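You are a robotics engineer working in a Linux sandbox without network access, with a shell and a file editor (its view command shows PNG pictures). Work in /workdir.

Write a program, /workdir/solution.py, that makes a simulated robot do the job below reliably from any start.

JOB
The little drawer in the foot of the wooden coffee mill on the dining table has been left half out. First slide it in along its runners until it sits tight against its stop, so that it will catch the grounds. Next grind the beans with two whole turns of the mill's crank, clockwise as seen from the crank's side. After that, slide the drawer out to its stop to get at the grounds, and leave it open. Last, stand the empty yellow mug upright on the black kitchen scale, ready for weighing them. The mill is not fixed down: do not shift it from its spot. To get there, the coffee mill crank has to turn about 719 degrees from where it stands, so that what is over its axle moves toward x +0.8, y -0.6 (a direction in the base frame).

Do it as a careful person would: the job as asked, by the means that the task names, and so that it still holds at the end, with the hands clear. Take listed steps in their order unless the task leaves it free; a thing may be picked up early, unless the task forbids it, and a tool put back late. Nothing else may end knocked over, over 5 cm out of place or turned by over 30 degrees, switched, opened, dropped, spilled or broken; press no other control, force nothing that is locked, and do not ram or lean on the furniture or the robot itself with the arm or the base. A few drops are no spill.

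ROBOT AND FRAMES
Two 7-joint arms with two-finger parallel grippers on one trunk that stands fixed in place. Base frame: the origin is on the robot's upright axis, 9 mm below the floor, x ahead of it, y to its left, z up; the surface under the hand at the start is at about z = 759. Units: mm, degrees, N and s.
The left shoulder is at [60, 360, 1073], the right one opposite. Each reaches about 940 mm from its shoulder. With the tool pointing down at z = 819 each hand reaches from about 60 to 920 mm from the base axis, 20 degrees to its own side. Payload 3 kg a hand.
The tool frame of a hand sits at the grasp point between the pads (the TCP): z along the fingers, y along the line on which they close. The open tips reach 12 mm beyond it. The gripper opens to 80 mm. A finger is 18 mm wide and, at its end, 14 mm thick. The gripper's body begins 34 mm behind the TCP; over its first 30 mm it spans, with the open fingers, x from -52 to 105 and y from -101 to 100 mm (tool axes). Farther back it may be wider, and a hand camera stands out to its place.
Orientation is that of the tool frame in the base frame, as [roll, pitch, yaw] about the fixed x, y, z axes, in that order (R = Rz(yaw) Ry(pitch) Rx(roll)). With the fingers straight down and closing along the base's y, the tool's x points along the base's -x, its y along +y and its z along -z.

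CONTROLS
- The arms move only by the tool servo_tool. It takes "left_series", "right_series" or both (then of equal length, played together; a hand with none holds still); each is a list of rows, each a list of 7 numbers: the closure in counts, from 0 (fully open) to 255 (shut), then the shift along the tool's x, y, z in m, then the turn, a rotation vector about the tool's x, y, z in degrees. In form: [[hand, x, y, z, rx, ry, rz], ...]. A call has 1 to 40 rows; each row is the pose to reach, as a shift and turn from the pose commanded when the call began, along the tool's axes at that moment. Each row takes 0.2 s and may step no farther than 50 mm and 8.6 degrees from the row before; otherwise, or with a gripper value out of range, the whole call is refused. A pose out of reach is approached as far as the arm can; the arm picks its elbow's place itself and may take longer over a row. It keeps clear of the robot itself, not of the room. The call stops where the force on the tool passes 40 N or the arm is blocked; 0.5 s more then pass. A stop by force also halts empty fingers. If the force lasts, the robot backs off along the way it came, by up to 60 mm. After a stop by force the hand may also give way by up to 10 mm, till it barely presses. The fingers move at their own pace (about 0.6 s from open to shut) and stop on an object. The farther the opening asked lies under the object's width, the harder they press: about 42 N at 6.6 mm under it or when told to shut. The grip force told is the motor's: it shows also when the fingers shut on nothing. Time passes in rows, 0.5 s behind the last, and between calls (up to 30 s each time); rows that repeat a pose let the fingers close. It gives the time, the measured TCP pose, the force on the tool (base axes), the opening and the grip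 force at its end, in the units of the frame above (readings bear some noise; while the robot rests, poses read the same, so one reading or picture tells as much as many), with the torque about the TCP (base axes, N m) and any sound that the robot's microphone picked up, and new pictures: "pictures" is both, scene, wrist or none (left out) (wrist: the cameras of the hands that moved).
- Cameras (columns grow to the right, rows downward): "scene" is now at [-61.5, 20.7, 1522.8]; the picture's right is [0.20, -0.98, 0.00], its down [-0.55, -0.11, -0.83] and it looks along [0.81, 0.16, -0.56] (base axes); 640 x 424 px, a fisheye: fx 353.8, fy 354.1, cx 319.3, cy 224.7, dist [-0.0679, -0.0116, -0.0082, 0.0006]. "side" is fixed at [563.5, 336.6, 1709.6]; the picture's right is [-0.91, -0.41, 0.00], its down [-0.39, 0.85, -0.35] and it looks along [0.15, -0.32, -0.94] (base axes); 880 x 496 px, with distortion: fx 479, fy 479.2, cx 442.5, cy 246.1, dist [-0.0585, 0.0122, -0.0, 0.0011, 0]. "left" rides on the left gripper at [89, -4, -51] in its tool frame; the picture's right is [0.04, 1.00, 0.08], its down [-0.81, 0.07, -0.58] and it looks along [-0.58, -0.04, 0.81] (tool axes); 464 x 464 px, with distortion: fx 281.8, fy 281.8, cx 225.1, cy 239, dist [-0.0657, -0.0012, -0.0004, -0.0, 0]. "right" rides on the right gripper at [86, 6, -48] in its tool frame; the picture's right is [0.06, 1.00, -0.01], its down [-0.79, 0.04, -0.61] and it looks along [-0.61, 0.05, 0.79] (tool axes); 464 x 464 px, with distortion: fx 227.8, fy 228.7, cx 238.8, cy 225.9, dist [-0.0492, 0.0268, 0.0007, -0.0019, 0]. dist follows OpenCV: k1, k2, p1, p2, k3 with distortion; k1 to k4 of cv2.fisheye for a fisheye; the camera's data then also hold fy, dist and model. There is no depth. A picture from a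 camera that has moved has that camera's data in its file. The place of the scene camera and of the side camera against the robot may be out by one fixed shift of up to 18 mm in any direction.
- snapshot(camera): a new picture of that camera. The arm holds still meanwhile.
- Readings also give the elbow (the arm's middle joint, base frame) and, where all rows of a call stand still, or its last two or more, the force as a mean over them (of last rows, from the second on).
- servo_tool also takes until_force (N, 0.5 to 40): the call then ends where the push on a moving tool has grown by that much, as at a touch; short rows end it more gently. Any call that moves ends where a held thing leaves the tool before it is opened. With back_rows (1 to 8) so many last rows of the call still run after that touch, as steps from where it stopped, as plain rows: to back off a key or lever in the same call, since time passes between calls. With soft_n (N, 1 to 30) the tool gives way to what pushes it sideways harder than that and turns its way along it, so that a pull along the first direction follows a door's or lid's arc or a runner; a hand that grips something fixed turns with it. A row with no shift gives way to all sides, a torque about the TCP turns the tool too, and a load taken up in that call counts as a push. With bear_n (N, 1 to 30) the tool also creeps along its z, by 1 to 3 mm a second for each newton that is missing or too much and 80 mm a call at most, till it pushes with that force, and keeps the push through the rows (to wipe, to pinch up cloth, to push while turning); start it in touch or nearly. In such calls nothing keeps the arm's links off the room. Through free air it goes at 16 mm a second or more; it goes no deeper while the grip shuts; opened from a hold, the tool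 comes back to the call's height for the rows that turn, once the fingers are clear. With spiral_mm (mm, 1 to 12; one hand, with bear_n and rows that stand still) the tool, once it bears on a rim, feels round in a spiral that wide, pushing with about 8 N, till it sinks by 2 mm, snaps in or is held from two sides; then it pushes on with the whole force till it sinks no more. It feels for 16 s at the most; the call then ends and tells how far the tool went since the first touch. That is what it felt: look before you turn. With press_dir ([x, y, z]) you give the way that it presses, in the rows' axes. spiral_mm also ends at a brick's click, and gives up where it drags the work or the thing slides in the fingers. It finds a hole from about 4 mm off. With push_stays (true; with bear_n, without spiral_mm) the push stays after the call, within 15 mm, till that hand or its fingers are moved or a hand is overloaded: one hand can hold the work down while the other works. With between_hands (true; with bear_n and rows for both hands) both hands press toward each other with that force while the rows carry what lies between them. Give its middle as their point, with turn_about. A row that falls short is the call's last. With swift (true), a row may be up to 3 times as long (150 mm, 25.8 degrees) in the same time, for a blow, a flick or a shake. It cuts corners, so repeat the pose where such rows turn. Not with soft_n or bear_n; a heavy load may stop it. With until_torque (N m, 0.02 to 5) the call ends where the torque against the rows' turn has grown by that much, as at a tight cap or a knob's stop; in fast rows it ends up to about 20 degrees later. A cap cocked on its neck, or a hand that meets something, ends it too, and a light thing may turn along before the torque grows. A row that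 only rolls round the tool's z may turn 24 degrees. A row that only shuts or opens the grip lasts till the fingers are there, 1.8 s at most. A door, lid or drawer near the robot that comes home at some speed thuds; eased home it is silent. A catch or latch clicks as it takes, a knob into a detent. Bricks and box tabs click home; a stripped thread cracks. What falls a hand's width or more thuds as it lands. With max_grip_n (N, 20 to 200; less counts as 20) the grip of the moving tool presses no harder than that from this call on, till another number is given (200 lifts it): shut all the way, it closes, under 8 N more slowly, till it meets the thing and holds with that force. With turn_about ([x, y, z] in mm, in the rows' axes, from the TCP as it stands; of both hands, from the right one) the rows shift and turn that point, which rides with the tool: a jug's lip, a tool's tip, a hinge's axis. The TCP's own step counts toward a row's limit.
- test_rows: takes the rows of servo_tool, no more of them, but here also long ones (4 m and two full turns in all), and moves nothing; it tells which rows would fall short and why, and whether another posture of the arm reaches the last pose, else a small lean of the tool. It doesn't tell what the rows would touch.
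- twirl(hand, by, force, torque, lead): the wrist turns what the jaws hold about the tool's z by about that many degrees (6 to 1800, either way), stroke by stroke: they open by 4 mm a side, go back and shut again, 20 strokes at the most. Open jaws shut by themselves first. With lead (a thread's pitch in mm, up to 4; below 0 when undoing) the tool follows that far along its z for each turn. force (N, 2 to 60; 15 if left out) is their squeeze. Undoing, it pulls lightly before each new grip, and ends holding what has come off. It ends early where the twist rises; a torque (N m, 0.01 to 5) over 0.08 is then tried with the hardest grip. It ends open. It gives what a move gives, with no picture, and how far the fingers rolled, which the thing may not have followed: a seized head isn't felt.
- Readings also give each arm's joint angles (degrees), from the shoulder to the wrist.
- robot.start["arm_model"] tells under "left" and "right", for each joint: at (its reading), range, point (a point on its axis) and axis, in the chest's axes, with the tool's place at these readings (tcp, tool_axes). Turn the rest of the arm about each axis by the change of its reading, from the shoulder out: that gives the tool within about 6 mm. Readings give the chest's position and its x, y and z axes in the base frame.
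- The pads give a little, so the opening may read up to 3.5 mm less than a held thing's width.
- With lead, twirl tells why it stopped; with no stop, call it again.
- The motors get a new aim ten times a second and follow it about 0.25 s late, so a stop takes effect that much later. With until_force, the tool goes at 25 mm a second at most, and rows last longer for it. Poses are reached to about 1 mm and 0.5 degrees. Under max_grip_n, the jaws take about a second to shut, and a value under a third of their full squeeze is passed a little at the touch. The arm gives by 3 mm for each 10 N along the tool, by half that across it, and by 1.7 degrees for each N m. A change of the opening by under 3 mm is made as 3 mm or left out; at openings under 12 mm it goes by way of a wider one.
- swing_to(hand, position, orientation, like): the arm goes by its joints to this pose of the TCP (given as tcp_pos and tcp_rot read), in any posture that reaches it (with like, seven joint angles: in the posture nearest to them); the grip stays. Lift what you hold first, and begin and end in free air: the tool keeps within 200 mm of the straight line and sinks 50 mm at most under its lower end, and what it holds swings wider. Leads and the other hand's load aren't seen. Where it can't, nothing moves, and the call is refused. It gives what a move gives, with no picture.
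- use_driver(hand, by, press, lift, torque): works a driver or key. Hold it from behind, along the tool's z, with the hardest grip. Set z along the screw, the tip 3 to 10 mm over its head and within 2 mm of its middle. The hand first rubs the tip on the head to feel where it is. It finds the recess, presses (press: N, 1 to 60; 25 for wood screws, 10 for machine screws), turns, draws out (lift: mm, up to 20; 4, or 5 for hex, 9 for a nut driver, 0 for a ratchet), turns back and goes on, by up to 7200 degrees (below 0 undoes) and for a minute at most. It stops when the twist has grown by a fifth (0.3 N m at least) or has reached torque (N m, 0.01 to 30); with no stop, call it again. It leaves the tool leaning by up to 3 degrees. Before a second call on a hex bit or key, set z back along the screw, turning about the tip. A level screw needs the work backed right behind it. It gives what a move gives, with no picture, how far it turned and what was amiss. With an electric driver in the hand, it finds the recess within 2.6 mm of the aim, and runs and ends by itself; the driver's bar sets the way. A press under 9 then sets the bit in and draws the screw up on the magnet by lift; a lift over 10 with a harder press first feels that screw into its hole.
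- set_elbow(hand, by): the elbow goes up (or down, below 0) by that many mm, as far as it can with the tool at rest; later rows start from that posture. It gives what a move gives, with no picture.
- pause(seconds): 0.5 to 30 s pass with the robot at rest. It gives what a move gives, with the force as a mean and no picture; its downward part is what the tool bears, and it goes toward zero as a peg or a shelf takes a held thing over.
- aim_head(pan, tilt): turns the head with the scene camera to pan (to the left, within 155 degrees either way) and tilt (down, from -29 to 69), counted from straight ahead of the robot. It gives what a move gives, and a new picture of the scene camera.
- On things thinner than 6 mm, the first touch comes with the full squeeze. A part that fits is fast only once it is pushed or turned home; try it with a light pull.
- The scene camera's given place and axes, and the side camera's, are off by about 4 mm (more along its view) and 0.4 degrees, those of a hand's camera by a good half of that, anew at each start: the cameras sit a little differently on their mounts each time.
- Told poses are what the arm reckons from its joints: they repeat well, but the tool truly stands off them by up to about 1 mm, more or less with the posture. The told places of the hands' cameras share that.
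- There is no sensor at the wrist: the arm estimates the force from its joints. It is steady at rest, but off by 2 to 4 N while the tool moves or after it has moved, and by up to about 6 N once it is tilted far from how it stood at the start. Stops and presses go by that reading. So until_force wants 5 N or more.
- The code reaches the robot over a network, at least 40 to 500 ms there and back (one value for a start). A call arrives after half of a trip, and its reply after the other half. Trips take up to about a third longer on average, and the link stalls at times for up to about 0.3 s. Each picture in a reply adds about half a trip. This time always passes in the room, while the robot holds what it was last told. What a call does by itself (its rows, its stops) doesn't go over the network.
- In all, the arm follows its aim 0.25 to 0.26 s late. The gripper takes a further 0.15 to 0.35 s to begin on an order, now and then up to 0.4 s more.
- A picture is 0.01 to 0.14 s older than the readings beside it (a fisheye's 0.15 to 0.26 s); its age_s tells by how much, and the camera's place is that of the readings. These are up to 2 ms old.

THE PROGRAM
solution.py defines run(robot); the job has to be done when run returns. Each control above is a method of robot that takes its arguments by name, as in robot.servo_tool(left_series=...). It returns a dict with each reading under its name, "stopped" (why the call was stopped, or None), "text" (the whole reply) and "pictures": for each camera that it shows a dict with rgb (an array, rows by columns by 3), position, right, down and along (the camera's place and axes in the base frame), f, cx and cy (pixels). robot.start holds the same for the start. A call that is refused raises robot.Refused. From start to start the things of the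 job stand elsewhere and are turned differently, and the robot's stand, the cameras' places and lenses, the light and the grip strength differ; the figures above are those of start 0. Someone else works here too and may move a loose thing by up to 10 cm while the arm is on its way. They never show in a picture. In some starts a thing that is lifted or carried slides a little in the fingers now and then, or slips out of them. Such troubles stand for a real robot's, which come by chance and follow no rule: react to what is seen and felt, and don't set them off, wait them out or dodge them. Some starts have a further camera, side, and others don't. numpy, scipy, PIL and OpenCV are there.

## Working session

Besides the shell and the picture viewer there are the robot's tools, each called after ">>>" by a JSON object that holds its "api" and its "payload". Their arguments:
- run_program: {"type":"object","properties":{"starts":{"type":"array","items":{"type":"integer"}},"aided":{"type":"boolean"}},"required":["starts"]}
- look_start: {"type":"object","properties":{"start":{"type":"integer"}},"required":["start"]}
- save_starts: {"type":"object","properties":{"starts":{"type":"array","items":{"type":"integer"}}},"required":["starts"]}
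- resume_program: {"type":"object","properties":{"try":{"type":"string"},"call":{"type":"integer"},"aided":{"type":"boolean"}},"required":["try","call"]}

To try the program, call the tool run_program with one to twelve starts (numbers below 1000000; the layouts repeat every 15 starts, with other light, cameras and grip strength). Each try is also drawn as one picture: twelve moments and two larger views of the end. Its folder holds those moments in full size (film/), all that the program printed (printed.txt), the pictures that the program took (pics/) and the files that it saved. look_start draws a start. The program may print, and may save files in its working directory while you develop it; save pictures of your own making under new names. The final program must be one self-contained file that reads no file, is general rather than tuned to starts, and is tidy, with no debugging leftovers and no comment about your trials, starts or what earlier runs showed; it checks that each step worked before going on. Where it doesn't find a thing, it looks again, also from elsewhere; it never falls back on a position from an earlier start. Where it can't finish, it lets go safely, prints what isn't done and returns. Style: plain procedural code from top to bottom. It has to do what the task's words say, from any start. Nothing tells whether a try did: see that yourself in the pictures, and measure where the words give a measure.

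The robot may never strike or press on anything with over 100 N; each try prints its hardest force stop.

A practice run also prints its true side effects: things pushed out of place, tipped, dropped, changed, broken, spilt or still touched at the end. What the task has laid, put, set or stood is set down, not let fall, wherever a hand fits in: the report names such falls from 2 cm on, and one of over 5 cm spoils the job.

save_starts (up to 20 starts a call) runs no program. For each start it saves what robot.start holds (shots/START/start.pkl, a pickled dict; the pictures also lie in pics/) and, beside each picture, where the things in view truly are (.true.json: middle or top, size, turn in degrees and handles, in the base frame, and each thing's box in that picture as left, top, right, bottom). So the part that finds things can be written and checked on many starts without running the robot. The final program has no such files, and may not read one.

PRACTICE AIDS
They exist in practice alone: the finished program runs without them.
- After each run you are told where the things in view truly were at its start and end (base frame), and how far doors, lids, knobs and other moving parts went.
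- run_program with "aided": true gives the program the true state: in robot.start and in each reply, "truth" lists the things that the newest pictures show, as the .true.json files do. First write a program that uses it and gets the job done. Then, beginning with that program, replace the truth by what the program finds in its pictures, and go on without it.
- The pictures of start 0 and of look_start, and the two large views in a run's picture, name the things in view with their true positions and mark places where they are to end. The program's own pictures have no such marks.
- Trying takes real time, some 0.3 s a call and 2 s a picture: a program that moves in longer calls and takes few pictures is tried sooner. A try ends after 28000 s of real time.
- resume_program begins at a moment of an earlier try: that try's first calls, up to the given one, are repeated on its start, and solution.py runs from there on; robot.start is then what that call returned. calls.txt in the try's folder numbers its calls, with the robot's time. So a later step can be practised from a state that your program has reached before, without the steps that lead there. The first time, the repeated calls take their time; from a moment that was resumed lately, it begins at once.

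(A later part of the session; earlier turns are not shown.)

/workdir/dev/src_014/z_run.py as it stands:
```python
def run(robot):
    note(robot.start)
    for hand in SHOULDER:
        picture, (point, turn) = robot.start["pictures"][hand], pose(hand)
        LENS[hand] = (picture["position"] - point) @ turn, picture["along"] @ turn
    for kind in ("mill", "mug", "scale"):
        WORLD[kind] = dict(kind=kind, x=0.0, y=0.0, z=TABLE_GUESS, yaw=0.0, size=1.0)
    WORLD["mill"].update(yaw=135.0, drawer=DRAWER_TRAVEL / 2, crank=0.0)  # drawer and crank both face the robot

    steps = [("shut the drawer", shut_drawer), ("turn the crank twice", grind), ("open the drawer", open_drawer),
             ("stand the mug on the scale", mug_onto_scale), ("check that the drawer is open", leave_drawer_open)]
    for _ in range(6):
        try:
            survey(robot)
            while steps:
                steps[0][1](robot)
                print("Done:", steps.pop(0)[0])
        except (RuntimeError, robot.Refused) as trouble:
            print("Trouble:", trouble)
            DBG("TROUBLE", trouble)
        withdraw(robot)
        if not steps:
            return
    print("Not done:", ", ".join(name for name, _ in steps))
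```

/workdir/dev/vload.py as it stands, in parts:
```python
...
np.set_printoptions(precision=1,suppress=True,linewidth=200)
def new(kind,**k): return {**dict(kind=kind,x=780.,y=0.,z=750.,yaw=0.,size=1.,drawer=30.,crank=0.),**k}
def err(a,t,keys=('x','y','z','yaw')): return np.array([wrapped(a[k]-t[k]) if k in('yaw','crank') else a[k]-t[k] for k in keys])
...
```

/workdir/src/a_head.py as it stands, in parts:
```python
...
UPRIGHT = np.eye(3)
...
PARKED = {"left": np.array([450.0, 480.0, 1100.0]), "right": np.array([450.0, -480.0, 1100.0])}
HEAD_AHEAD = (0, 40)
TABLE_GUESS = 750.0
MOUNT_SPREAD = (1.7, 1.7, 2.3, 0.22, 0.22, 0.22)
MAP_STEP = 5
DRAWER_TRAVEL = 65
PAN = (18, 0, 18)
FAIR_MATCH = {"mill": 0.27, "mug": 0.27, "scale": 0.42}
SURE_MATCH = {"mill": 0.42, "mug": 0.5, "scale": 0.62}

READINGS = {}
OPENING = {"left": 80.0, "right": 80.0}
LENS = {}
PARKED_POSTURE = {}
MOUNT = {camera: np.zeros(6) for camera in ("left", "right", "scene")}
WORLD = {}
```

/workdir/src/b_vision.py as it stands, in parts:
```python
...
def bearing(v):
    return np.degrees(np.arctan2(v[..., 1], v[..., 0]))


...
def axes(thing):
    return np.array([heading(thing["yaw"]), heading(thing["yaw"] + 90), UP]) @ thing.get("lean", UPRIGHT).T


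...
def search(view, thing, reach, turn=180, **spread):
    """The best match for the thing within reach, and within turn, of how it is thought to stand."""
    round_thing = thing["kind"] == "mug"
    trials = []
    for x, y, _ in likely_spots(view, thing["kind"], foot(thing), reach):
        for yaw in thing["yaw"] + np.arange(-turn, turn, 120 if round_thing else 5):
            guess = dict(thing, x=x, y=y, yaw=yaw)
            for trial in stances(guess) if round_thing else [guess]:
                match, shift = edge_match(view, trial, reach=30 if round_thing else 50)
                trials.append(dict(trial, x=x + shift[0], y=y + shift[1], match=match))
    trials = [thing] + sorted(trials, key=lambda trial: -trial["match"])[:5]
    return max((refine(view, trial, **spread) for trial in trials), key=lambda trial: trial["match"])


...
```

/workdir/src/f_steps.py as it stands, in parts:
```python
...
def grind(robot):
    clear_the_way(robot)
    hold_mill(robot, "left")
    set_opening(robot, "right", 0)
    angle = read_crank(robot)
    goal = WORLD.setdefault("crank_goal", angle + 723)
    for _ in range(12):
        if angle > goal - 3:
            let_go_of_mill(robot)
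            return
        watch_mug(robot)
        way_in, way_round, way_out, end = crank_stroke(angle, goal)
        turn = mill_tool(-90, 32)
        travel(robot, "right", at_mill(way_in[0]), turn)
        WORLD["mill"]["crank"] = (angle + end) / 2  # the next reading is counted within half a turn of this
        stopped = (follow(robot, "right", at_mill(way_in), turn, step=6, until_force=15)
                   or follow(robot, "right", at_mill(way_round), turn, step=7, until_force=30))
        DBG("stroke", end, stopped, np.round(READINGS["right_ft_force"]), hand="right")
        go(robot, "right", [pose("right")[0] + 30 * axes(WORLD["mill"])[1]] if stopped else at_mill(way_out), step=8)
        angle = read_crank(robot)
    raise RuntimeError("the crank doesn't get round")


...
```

```bash
cd /workdir && python3 - <<'E'
def sub(f,a,b):
    s=open(f).read(); assert s.count(a)==1,(f,a,s.count(a)); open(f,'w').write(s.replace(a,b))
sub('src/b_vision.py','guess = dict(thing, x=x, y=y, yaw=yaw)','guess = dict(thing, x=x, y=y, yaw=yaw, lean=UPRIGHT)')
sub('src/b_vision.py','thing.get("lean", UPRIGHT).T','thing["lean"].T')
sub('dev/vload.py','drawer=30.,','drawer=30.,lean=UPRIGHT,')
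sub('src/z_run.py','yaw=0.0, size=1.0)','yaw=0.0, lean=UPRIGHT, size=1.0)')
sub('src/z_run.py','''yaw=135.0, drawer=DRAWER_TRAVEL / 2, crank=0.0)  # drawer and crank both face the robot''','''yaw=bearing(-WAY_OVER_AXLE), drawer=DRAWER_TRAVEL / 2, crank=0.0)''')
f='src/a_head.py'
s=open(f).read();a=s[s.index('HEAD_AHEAD'):]
sub(f,a,'''HEAD_AHEAD = (0, 40)
TABLE_GUESS = 750.0  # only seeds the search; the height is then measured and felt
WAY_OVER_AXLE = np.array([0.8, -0.6, 0.0])  # as the job tells it; gives the mill's rough heading
MOUNT_SPREAD = (1.7, 1.7, 2.3, 0.22, 0.22, 0.22)
MAP_STEP = 5
DRAWER_TRAVEL = 65
TWO_TURNS = 723  # with a little to spare, so that they are whole
PAN = (18, 0, 18)
FAIR_MATCH = {"mill": 0.27, "mug": 0.27, "scale": 0.42}
SURE_MATCH = {"mill": 0.42, "mug": 0.5, "scale": 0.62}

READINGS = {}  # the robot's newest readings
OPENING = {"left": 80.0, "right": 80.0}  # as last ordered
LENS = {}  # place and direction of each hand's camera in its tool frame
PARKED_POSTURE = {}
MOUNT = {camera: np.zeros(6) for camera in ("left", "right", "scene")}  # shift and turn from the told pose
WORLD = {}  # the things as last seen, the table's map and how far the job has got
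''')
sub('src/f_steps.py','angle + 723','angle + TWO_TURNS')
E
dev/build.sh final; awk 'length>120{print FNR": "length}' solution.py; grep -nE 'DBG|truth|pickle|open\(|start [0-9]' solution.py
python3 - <<'E'
import ast,re
src=open('/workdir/solution.py').read();t=ast.parse(src)
for n in t.body:
    names=[n.name] if isinstance(n,ast.FunctionDef) else [x.id for x in getattr(n,'targets',[])]
    for k in names:
        if len(re.findall(r'\b'+k+r'\b',src))<2: print('unused',k)
    if isinstance(n,ast.FunctionDef):
        st={x.id for x in ast.walk(n) if isinstance(x,ast.Name) and isinstance(x.ctx,ast.Store)}|{a.arg for a in n.args.args}
        ld={x.id for x in ast.walk(n) if isinstance(x,ast.Name) and isinstance(x.ctx,ast.Load)}
        if st-ld-{'_'}: print(n.name,st-ld-{'_'})
E
sed -n '/moving the mug/,/the steps of the job/p' solution.py
```

```text
1044 solution.py
999:def leave_drawer_open(robot):
unused run
# ---------------------------------------------------------------- moving the mug

def mug_points():
    """Points on the mug, from its foot."""
    mug = WORLD["mug"]
    wall = [circle(height * UP, UP, 39)[::3, :3] for height in (0, 45, 92)]
    return to_base(mug, np.vstack(wall + [[(58, 0, 19), (75, 0, 40), (76, 0, 65), (60, 0, 83)]])) - foot(mug)


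def room_for_mill_work(spots):
    """How far the mug, stood on these spots, would be from the hands as they work the mill."""
    crank_way = [point for angle in (120, 245) for way in crank_stroke(angle, 999)[:3] for point in way]
    drawer_way = [at_knob(out) for out in range(-10, 110, 10)]
    ways = [("right", mill_tool(-90, 32), crank_way), ("left", mill_tool(180, 31), drawer_way),
            ("right", *hold_way("right")), ("left", *hold_way("left"))]
    swept = np.vstack([(at_mill(way)[:, None] + hand_points(hand, turn, 0)).reshape(-1, 3) for hand, turn, way in ways])
    points = mug_points()
    return cKDTree(swept).query(spots[..., None, :] + points[points[:, 2] > 30])[0].min(-1)


def pinches(hand):
    """Ways to pinch the mug's wall from above: (cost, tool axes, the TCP's place from the mug's foot)."""
    mug = WORLD["mug"]
    ways = []
    for swing in range(-75, 76, 15):
        for tilt in range(0, 41, 8):
            for side in (1, -1):
                turn = tool(bearing(foot(mug) - SHOULDER[hand]) + swing, tilt)
                rim = to_base(mug, side * 37.5 * heading(bearing(turn[:, 1]) - mug["yaw"]) + 92 * UP)
                offset = rim - (18 - tilt / 4) * UP - foot(mug)
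                points = foot(mug) + offset + hand_points(hand, turn, 40)
                room = clearance(WORLD["mill"], points + np.arange(0, 90, 20)[:, None, None] * UP).min()
                from_handle = abs(wrapped(bearing(offset) - mug["yaw"]))
                reach = spare_reach(hand, foot(mug) + offset, turn)
                from_clutter = map_value(WORLD["table"], "clutter", points[points[:, 2] < rim[2] + 10]).min()
                cost = (tilt + 2 * lack(24, tilt) + abs(swing) / 10 + lack(room, 35) / 2
                        + (lack(from_handle, 70) + lack(from_clutter, 30)) / 3
                        + 10 * (lack(room, 15) + lack(from_handle, 45) + lack(reach, 0)))
                ways.append((cost, turn, offset))
    return sorted(ways, key=lambda way: way[0])


def table_spots(clear_of_mill_work):
    """Free spots on the table and their costs; those within reach of the arm on the scale's side are better."""
    table = WORLD["table"]
    spots = grid(foot(WORLD["mill"]), (300, 560), 14).reshape(-1, 3)
    spots = spots[(map_value(table, "edge", spots) > 58) & (map_value(table, "clutter", spots) > 60)]
    points = spots[:, None] + mug_points()
    room = np.min([clearance(WORLD["mill"], points), clearance(WORLD["scale"], points),
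                   map_value(table, "clutter", points)], (0, 2))
    if clear_of_mill_work:
        room = np.minimum(room, room_for_mill_work(spots))
    if not (room > 25).any():
        raise RuntimeError("there is no free spot for the mug")
    too_far = lack(750, np.linalg.norm((spots - SHOULDER[nearer_hand("scale")])[:, :2], axis=1))
    too_tight = lack(map_value(table, "edge", spots), 80) + lack(room, 45)
    costs = too_tight / 2 + too_far / (6 if clear_of_mill_work else 1)
    return spots[room > 25], costs[room > 25]


def plan_carry(hand, spots, spot_costs):
    """The cheapest pinch and spot: (cost, tool axes, the TCP's place from the mug's foot, spot)."""
    spot_costs = spot_costs + np.linalg.norm(spots - foot(WORLD["mug"]), axis=1) / 40
    best = (np.inf, None, None, None)
    for cost, turn, offset in pinches(hand):
        if cost + spot_costs.min() > best[0]:
            break
        points = spots[:, None] + offset + hand_points(hand, turn, 40)
        room = np.min([clearance(WORLD["mill"], points + lift * UP) for lift in (0, 50)], (0, 2))
        costs = (cost + spot_costs + lack(map_value(WORLD["table"], "clutter", points).min(1), 60) / 6
                 + 10 * (lack(room, 20) + lack(spare_reach(hand, spots + offset, turn), 0)))
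        if costs.min() < best[0]:
            best = (costs.min(), turn, offset, spots[costs.argmin()])
    return best


def plan_way(hand, turn, offset, start, end):
    """A level curve for the mug's foot: over the table, clear of other things and onto the scale past its button."""
    table, scale, load = WORLD["table"], WORLD["scale"], mug_points()
    both = np.vstack([load, offset + hand_points(hand, turn, 0)])
    share = np.linspace(0, 1, int(np.linalg.norm(end - start) / 12) + 2)[:, None]
    way, across = start + (end - start) * share, np.cross(UP, end - start)
    for waves in (1, 2, 3, 4, 5) * 4:
        ways = way + across * np.sin(waves * np.pi * share) * np.linspace(-0.8, 0.8, 21)[:, None, None] ** 3 / waves
        room = clearance(WORLD["mill"], ways[:, :, None] + both).min(2)
        from_button = np.linalg.norm((ways - to_base(scale, (-87, -55, 0)))[..., :2], axis=2)
        from_scale = clearance(scale, at_height(ways, scale["z"] + 9))
        risk = (20 * lack(room, 15) + lack(room, 30) + lack(room, 42) / 3 + lack(map_value(table, "edge", ways), 55)
                + lack(from_button, 55) / 2 + 8 * ((from_scale > 0) & (from_scale < 40))
                + 2 * lack(map_value(table, "clutter", ways[:, :, None] + load).min(2), 20)
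                + 5 * lack(spare_reach(hand, ways + offset, turn), 0))
        way = ways[((3 + risk) * np.linalg.norm(np.gradient(ways, axis=1), axis=2)).sum(1).argmin()]
    room = clearance(WORLD["mill"], way[:, None] + both).min(1)
    if room.min() < min(room[0], 10) - 4:
        raise RuntimeError("there is no free way for the mug")
    return way


def pick_mug(robot, hand, turn, offset):
    """Pinch the mug's wall, unless it has been moved since it was last seen. Tells whether it is held."""
    set_opening(robot, hand, 40)
    travel(robot, hand, foot(WORLD["mug"]) + offset + 70 * UP, turn)
    found = sight(halved(look(robot, hand)), "mug")
    if shift_of(found) > 12:
        print("The mug isn't where it stood.")
        WORLD["mug"] = found or WORLD["mug"]
        return False
    x, y, _ = foot(WORLD["mug"]) + to_base(found, 92 * UP) - to_base(WORLD["mug"], 92 * UP)
    WORLD["mug"].update(x=x, y=y)
    go(robot, hand, [foot(WORLD["mug"]) + offset + 42 * UP], turn, step=15)
    if follow(robot, hand, [foot(WORLD["mug"]) + offset], turn, step=5, until_force=9):
        return False
    set_opening(robot, hand, 0)
    return pinching(hand) and READINGS[hand + "_width"] < 12


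def set_mug_down(robot, hand, offset):
    """Lower the mug, if it is still held, until it is felt to stand."""
    x, y, _ = pose(hand)[0] - offset
    WORLD["mug"] = stances(dict(WORLD["mug"], x=x, y=y))[0]
    down = at_height(pose(hand)[0], WORLD["mug"]["z"] + offset[2])
    if pinching(hand):
        follow(robot, hand, [down - 6 * UP], step=1.5, until_force=8)
    if pinching(hand) and pose(hand)[0][2] > down[2] + 8:
        print("The mug touches down early: it may have slid in the fingers.")
        follow(robot, hand, [down - 6 * UP], step=1.5, until_force=12)


def carry_mug(robot, hand, spots, spot_costs):
    """One attempt to stand the mug on the best of the spots. The caller looks where it has got to."""
    cost, turn, offset, spot = plan_carry(hand, spots, spot_costs)
    if cost > 250:
        raise RuntimeError("there is no safe grip on the mug")
    level = max(WORLD["mug"]["z"], spot[2]) + 25
    way = plan_way(hand, turn, offset, at_height(foot(WORLD["mug"]), level), at_height(spot, level)) + offset
    park(robot, OTHER[hand])
    if pick_mug(robot, hand, turn, offset):
        stopped = (follow(robot, hand, [at_height(pose(hand)[0], way[0, 2])], turn, step=8)
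                   or follow(robot, hand, way[1:], turn, step=20))
        if not pinching(hand):
            print("The mug has slipped out of the fingers.")
        elif stopped:
            follow(robot, hand, way[np.linalg.norm(way - pose(hand)[0], axis=1).argmin()::-1], turn, step=20)
        elif spot[2] > WORLD["mill"]["z"] + 9:
            scale = sight(look(robot, "scene"), "scale")
            if scale and shift_of(scale) > 15:
                WORLD["scale"] = scale
                follow(robot, hand, [at_height(to_base(scale, PAN), level) + offset], turn, step=14)
        set_mug_down(robot, hand, offset)
    if pinching(hand):
        set_opening(robot, hand, 40)
    go(robot, hand, [pose(hand)[0] + 50 * UP], step=12)


# ---------------------------------------------------------------- the steps of the job
```

```bash
cd /workdir && wc -l solution.py && python3 -c "import ast;ast.parse(open('solution.py').read())" && sed -n 1,330p solution.py
```

```text
1044 solution.py
"""Shut the coffee mill's drawer, crank two turns, open the drawer, stand the mug on the scale.

The mill, the mug and the scale are found by fitting wire models to the pictures. Each has its own
frame: the origin lies on the table under its middle and Z points up. The mill's X is the way its
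drawer comes out and its Y the crank's side; the mug's X points to its handle; the scale's X points
away from its display. Units are mm, degrees and N.
"""
import contextlib

import cv2
import numpy as np
from scipy import ndimage
from scipy.spatial import cKDTree
from scipy.spatial.transform import Rotation

UP = np.array([0.0, 0.0, 1.0])
UPRIGHT = np.eye(3)
OTHER = {"left": "right", "right": "left"}
SHOULDER = {"left": np.array([60.0, 360.0, 1073.0]), "right": np.array([60.0, -360.0, 1073.0])}
PARKED = {"left": np.array([450.0, 480.0, 1100.0]), "right": np.array([450.0, -480.0, 1100.0])}
HEAD_AHEAD = (0, 40)
TABLE_GUESS = 750.0  # only seeds the search; the height is then measured and felt
WAY_OVER_AXLE = np.array([0.8, -0.6, 0.0])  # as the job tells it; gives the mill's rough heading
MOUNT_SPREAD = (1.7, 1.7, 2.3, 0.22, 0.22, 0.22)
MAP_STEP = 5
DRAWER_TRAVEL = 65
TWO_TURNS = 723  # with a little to spare, so that they are whole
PAN = (18, 0, 18)
FAIR_MATCH = {"mill": 0.27, "mug": 0.27, "scale": 0.42}
SURE_MATCH = {"mill": 0.42, "mug": 0.5, "scale": 0.62}

READINGS = {}  # the robot's newest readings
OPENING = {"left": 80.0, "right": 80.0}  # as last ordered
LENS = {}  # place and direction of each hand's camera in its tool frame
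PARKED_POSTURE = {}
MOUNT = {camera: np.zeros(6) for camera in ("left", "right", "scene")}  # shift and turn from the told pose
WORLD = {}  # the things as last seen, the table's map and how far the job has got

# ---------------------------------------------------------------- shapes

def unit(v):
    return v / np.linalg.norm(v, axis=-1, keepdims=True)


def lack(value, wanted):
    return np.maximum(wanted - value, 0)


def at_height(points, z):
    return points * [1, 1, 0] + z * UP


def heading(degrees):
    a = np.radians(degrees)
    return np.stack([np.cos(a), np.sin(a), np.zeros_like(a)], -1)


def bearing(v):
    return np.degrees(np.arctan2(v[..., 1], v[..., 0]))


def wrapped(degrees):
    return (degrees + 180) % 360 - 180


def foot(thing):
    return np.array([thing["x"], thing["y"], thing["z"]])


def axes(thing):
    return np.array([heading(thing["yaw"]), heading(thing["yaw"] + 90), UP]) @ thing["lean"].T


def to_base(thing, points):
    return foot(thing) + thing["size"] * np.asarray(points, float) @ axes(thing)


def to_thing(thing, points):
    return (points - foot(thing)) @ axes(thing).T / thing["size"]


def crank_grip(angle):
    """Where the crank's grip stands in the mill's X-Z plane; the angle grows clockwise."""
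    return np.array([-50 * np.cos(np.radians(angle)), 0, 95 - 50 * np.sin(np.radians(angle))])


def solids(thing):
    """The thing's parts: (part, "box", low, high) or (part, "cone" / "rod", end, end, radius, radius)."""
    if thing["kind"] == "scale":
        return [("body", "box", (-109, -85, 0), (109, 85, 18))]
    if thing["kind"] == "mug":
        loop = [(39, 0, 76), (60.5, 0, 78), (71, 0, 65), (70, 0, 39), (57, 0, 24.5), (38, 0, 22)]
        return [("body", "cone", (0, 0, 0), (0, 0, 92), 37.4, 39.2)] + [
            ("handle", "rod", a, b, 5.2, 5.2) for a, b in zip(loop, loop[1:])]
    out = thing["drawer"]
    x, _, z = crank_grip(thing["crank"])
    return [("body", "box", (-59, -59, 0), (59, 59, 12)),
            ("body", "box", (-49.3, -49.3, 12), (49.3, 49.3, 125.7)),
            ("body", "cone", (0, 0, 125.7), (0, 0, 170.2), 16.5, 49.3),
            ("body", "cone", (0, 49, 95), (0, 62.4, 95), 7, 7),
            ("drawer", "box", (out - 20, -38.8, 13), (out + 49.3, 38.8, 54)),
            ("drawer", "cone", (out + 49.3, 0, 34.3), (out + 71.2, 0, 34.3), 5.4, 5.4),
            ("crank", "rod", (0, 58.5, 95), (x, 58.5, z), 3.6, 3.6),
            ("crank", "cone", (x, 60.5, z), (x, 91.4, z), 8.3, 8.3)]


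def segment(a, b, count):
    """Edge samples: each row holds a point and the edge's direction there."""
    a, b = np.asarray(a, float), np.asarray(b, float)
    share = (np.arange(count)[:, None] + 0.5) / count
    return np.hstack([a + (b - a) * share, np.tile(unit(b - a), (count, 1))])


def circle(centre, axis, radius):
    first = unit(np.cross(axis, [0.6, 0.5, 0.62]))
    second = np.cross(axis, first)
    a = np.linspace(0, 2 * np.pi, int(8 + radius * 0.8), endpoint=False)[:, None]
    return np.hstack([centre + radius * (first * np.cos(a) + second * np.sin(a)),
                      second * np.cos(a) - first * np.sin(a)])


def solid_edges(solid, eye):
    shape, a, b = solid[1], np.array(solid[2], float), np.array(solid[3], float)
    if shape == "box":
        corners = [np.where([i & 1, i & 2, i & 4], b, a) for i in range(8)]
        return [segment(corners[i], corners[i + step], int((b - a)[axis] / 11 + 1.5))
                for axis, step in enumerate((1, 2, 4)) for i in range(8) if not i & step]
    radius_a, radius_b = solid[4:]
    axis = unit(b - a)
    height = (eye - a) @ axis
    toward = eye - a - height * axis
    radius_at_eye = radius_a + (radius_b - radius_a) * height / np.linalg.norm(b - a)
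    cos = np.clip(radius_at_eye / np.linalg.norm(toward), -1, 1)
    edges = []
    for side in (1, -1):
        outward = cos * unit(toward) + side * np.sqrt(1 - cos ** 2) * np.cross(axis, unit(toward))
        edges.append(segment(a + radius_a * outward, b + radius_b * outward, 6))
    if shape == "cone":
        edges += [circle(a, axis, radius_a), circle(b, axis, radius_b)]
    return edges


def edges_of(thing, eye, part=None):
    """Edge samples of the thing, or of one part of it, in its own frame."""
    if thing["kind"] == "scale":
        rim = [((-95, y, 18), (95, y, 18)) for y in (-84.6, 84.6)] + [((x, -70, 18), (x, 70, 18)) for x in (-109, 109)]
        display = [(-97.6, -30.2, 18), (-73, -30.2, 18), (-73, 30.2, 18), (-97.6, 30.2, 18)]
        return np.vstack([segment(a, b, 16) for a, b in rim]
                         + [segment(display[i - 1], display[i], 8) for i in range(4)])
    edges = [edge for solid in solids(thing) if part in (None, solid[0]) for edge in solid_edges(solid, eye)]
    if thing["kind"] == "mug" and part is None:
        edges.append(circle(92 * UP, UP, 35.8))
    return np.vstack(edges)


def distance_to(solid, points):
    """How far the points lie outside the solid (below 0: inside)."""
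    a, b = np.array(solid[2], float), np.array(solid[3], float)
    if solid[1] == "box":
        beyond = np.maximum(a - points, points - b)
    else:
        length = np.linalg.norm(b - a)
        height = (points - a) @ unit(b - a)
        off_axis = np.sqrt(np.maximum(((points - a) ** 2).sum(-1) - height ** 2, 0))
        radius = np.interp(height, (0, length), solid[4:])
        beyond = np.stack([off_axis - radius, np.maximum(-height, height - length)], -1)
    return np.linalg.norm(np.maximum(beyond, 0), axis=-1) + np.minimum(beyond.max(-1), 0)


def clearance(thing, points):
    """How far points of the base frame lie from the thing."""
    own = to_thing(thing, points)
    return np.min([distance_to(solid, own) for solid in solids(thing)], 0)


def hidden(thing, points, eye):
    """Which points, in the thing's frame, the thing hides from the eye."""
    rays = points[:, None] + unit(eye - points)[:, None] * np.geomspace(1.5, 190, 30)[:, None]
    return np.any([(distance_to(solid, rays) < -0.6).any(1) for solid in solids(thing)], 0)


# ---------------------------------------------------------------- pictures

def make_view(camera, picture):
    """A picture with the maps that the searches read."""
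    rgb = picture["rgb"].astype(np.float32)
    tone = cv2.GaussianBlur(np.sqrt(rgb + 4), (0, 0), 0.8)
    slope = cv2.Sobel(tone, -1, 1, 0, scale=0.125) + 1j * cv2.Sobel(tone, -1, 0, 1, scale=0.125)
    energy = (abs(slope) ** 2).sum(2)
    grain = (slope ** 2).sum(2) / (energy + 5 * np.median(energy) + 0.01)
    grain = cv2.GaussianBlur(np.dstack([grain.real, grain.imag]).astype(np.float32), (0, 0), 1.0)
    red, green, blue = cv2.split(np.log(cv2.GaussianBlur(rgb, (0, 0), 1.0) + 4))
    colour = np.dstack([(red + green + blue) / 3, blue - (red + green) / 2, green - red])
    return dict(picture, camera=camera, tone=tone, grain=grain, colour=colour)


def halved(view):
    """The view at half its resolution, for a thing so close that the model's small errors would show."""
    return make_view(view["camera"], dict(view, rgb=cv2.pyrDown(view["rgb"]),
                                          **{key: view[key] / 2 for key in ("f", "fy", "cx", "cy")}))


def camera_pose(view):
    """The camera's place and axes, corrected by what is known of its mount."""
    mount = MOUNT[view["camera"]]
    rows = np.array([view["right"], view["down"], view["along"]], float)
    return view["position"] + mount[:3] @ rows, Rotation.from_rotvec(mount[3:], degrees=True).as_matrix().T @ rows


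def project(view, points):
    eye, rows = camera_pose(view)
    q = (points - eye) @ rows.T
    depth = np.maximum(q[..., 2], 1e-3)
    x, y, k = q[..., 0] / depth, q[..., 1] / depth, view["dist"]
    if view["model"] == "fisheye":
        r = np.hypot(x, y) + 1e-9
        t = np.arctan(r)
        gain = t * np.polyval([k[3], k[2], k[1], k[0], 1], t * t) / r
        x, y = x * gain, y * gain
    else:
        r2 = np.minimum(x * x + y * y, 3)
        gain = np.polyval([k[4], k[1], k[0], 1], r2)
        x, y = (x * gain + 2 * k[2] * x * y + k[3] * (r2 + 2 * x * x),
                y * gain + 2 * k[3] * x * y + k[2] * (r2 + 2 * y * y))
    return np.stack([view["f"] * x + view["cx"], view["fy"] * y + view["cy"]], -1)


def sample(image, pixels, outside=0.0):
    return cv2.remap(image, pixels.astype(np.float32), None, cv2.INTER_LINEAR, borderValue=(outside,) * 3)


def edge_pixels(view, thing):
    eye = to_thing(thing, camera_pose(view)[0])
    return project(view, to_base(thing, edges_of(thing, eye)[:, :3]))


def visible_edges(view, thing, part=None):
    """Edge points in the base frame, their pixels and normals in the picture, and which of them show."""
    eye = to_thing(thing, camera_pose(view)[0])
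    edges = edges_of(thing, eye, part)
    points = to_base(thing, edges[:, :3])
    pixels = project(view, points)
    along = unit(project(view, to_base(thing, edges[:, :3] + edges[:, 3:])) - pixels + 1e-9)
    inside = ((pixels > 6) & (pixels < np.array(view["rgb"].shape[1::-1]) - 7)).all(1)
    return points, pixels, along[:, ::-1] * [-1, 1], inside & ~hidden(thing, edges[:, :3], eye)


# ---------------------------------------------------------------- finding and measuring

def grid(centre, reach, step):
    """Points on a level grid about the centre."""
    xs, ys = (np.arange(-(r // step), r // step + 1) * step for r in np.broadcast_to(reach, 2))
    return centre + np.stack(np.broadcast_arrays(xs[:, None], ys, 0.0), -1)


def colour_match(view, kind, spots):
    """How much the picture's colours at and round each spot speak for this kind of thing standing there."""
    spots = spots.reshape(-1, 1, 3)
    toward = unit((camera_pose(view)[0] - spots) * [1, 1, 0])

    def colours(radii, heights, half_arc=180):
        """Mean light, blueness and greenness on arcs about each spot that face the camera."""
        radius, angle, height = (v.reshape(-1, 1) for v in np.meshgrid(
            radii, np.radians(np.arange(-11, 12, 2) * half_arc / 12), heights))
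        outward = toward * np.cos(angle) + np.cross(UP, toward) * np.sin(angle)
        pixels = project(view, spots + radius * outward + height * UP)
        return np.ma.masked_invalid(sample(view["colour"], pixels, np.nan)).mean(1).filled(np.nan).T

    if kind == "mug":  # grey inside a yellow wall
        inside, wall, around = colours((14, 29), 92), colours(38, (20, 50), 55), colours(44, 92)
        score = (2 * inside[1] - wall[1] - around[1] - 4 * lack(0.22, abs(wall[2] - inside[2] + 0.22))
                 - lack(wall[0], inside[0] - 0.8))
    elif kind == "mill":  # darker and redder than the table
        inside, around = colours(55, (10, 55, 105), 90), colours((100, 120), 0, 140)
        score = around[0] - inside[0] - 3 * lack(around[2] - inside[2], 0.05)
    else:  # darker and greyer than the table
        inside, around = colours((50, 82), 18), colours((115, 135), 0)
        score = around[0] - inside[0] + 2 * np.minimum(inside[1] - around[1], 0.5)
    return np.nan_to_num(score, nan=-9)


def likely_spots(view, kind, centre, reach):
    """The best few places for the thing, going by colour."""
    spots = grid(centre, reach, 7)
    score = colour_match(view, kind, spots).reshape(spots.shape[:2])
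    peaks = (score == ndimage.maximum_filter(score, 13)) & (score > max(0.2, 0.5 * score.max()))
    return spots[peaks][np.argsort(-score[peaks])[:3]]


def edge_match(view, thing, part=None, reach=0):
    """How well the picture's edges follow the model's, at the best level shift within reach; and that shift."""
    points, pixels, normals, shows = visible_edges(view, thing, part)
    if not shows.any():
        return 0.0, np.zeros(3)
    points, pixels, (nx, ny) = points[shows], pixels[shows], normals[shows].T
    shifts = grid(np.zeros(3), reach, 2.5).reshape(-1, 3)
    per_mm = np.array([project(view, points + step) - pixels for step in np.eye(3)])
    grain = sample(view["grain"], pixels + np.tensordot(shifts, per_mm, 1))
    scores = (grain[..., 0] * (nx * nx - ny * ny) + grain[..., 1] * 2 * nx * ny).sum(1) / (len(points) + 12)
    return scores.max(), shifts[scores.argmax()]


def fit(thing, views, spread, cameras=(), reaches=(6, 4, 3, 2, 2)):
    """Least-squares fit of the thing's values named in spread, and of the cameras' mounts, to the edges."""
    thing = dict(thing)
    unknowns = [(thing, key, thing[key], sigma) for key, sigma in spread.items()]
    unknowns += [(MOUNT[camera], i, 0.0, sigma) for camera in cameras for i, sigma in enumerate(MOUNT_SPREAD)]
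    for reach in reaches:
        normal_matrix = np.diag([sigma ** -2.0 for *_, sigma in unknowns])
        pull = normal_matrix @ [prior - owner[key] for owner, key, prior, _ in unknowns]
        for view in views:
            _, pixels, normals, shows = visible_edges(view, thing)
            if not shows.any():
                continue
            pixels, normals = pixels[shows], normals[shows]
            steps = np.arange(-reach - 1, reach + 1.01, 0.25)
            profile = sample(view["tone"], pixels[:, None] + normals[:, None] * steps[:, None])
            contrast, steps = np.linalg.norm(profile[:, 8:] - profile[:, :-8], axis=2) / 2, steps[4:-4]
            best = (contrast * np.exp(-0.5 * (steps / reach) ** 2)).argmax(1)
            error, strength = steps[best], contrast[np.arange(len(best)), best]
            weight = np.minimum(strength / 0.6, 1) * (strength > 0.15) * (abs(error) < reach)
            weight /= 1 + (error / (0.35 * reach)) ** 2
            slopes = []
            for owner, key, _, _ in unknowns:
                owner[key] += 1e-3
                slopes.append(((edge_pixels(view, thing)[shows] - pixels) * normals).sum(1) / 1e-3)
                owner[key] -= 1e-3
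            normal_matrix += (slopes * weight) @ np.transpose(slopes)
            pull += (slopes * weight) @ error
        for (owner, key, _, _), change in zip(unknowns, np.linalg.solve(normal_matrix, pull)):
```

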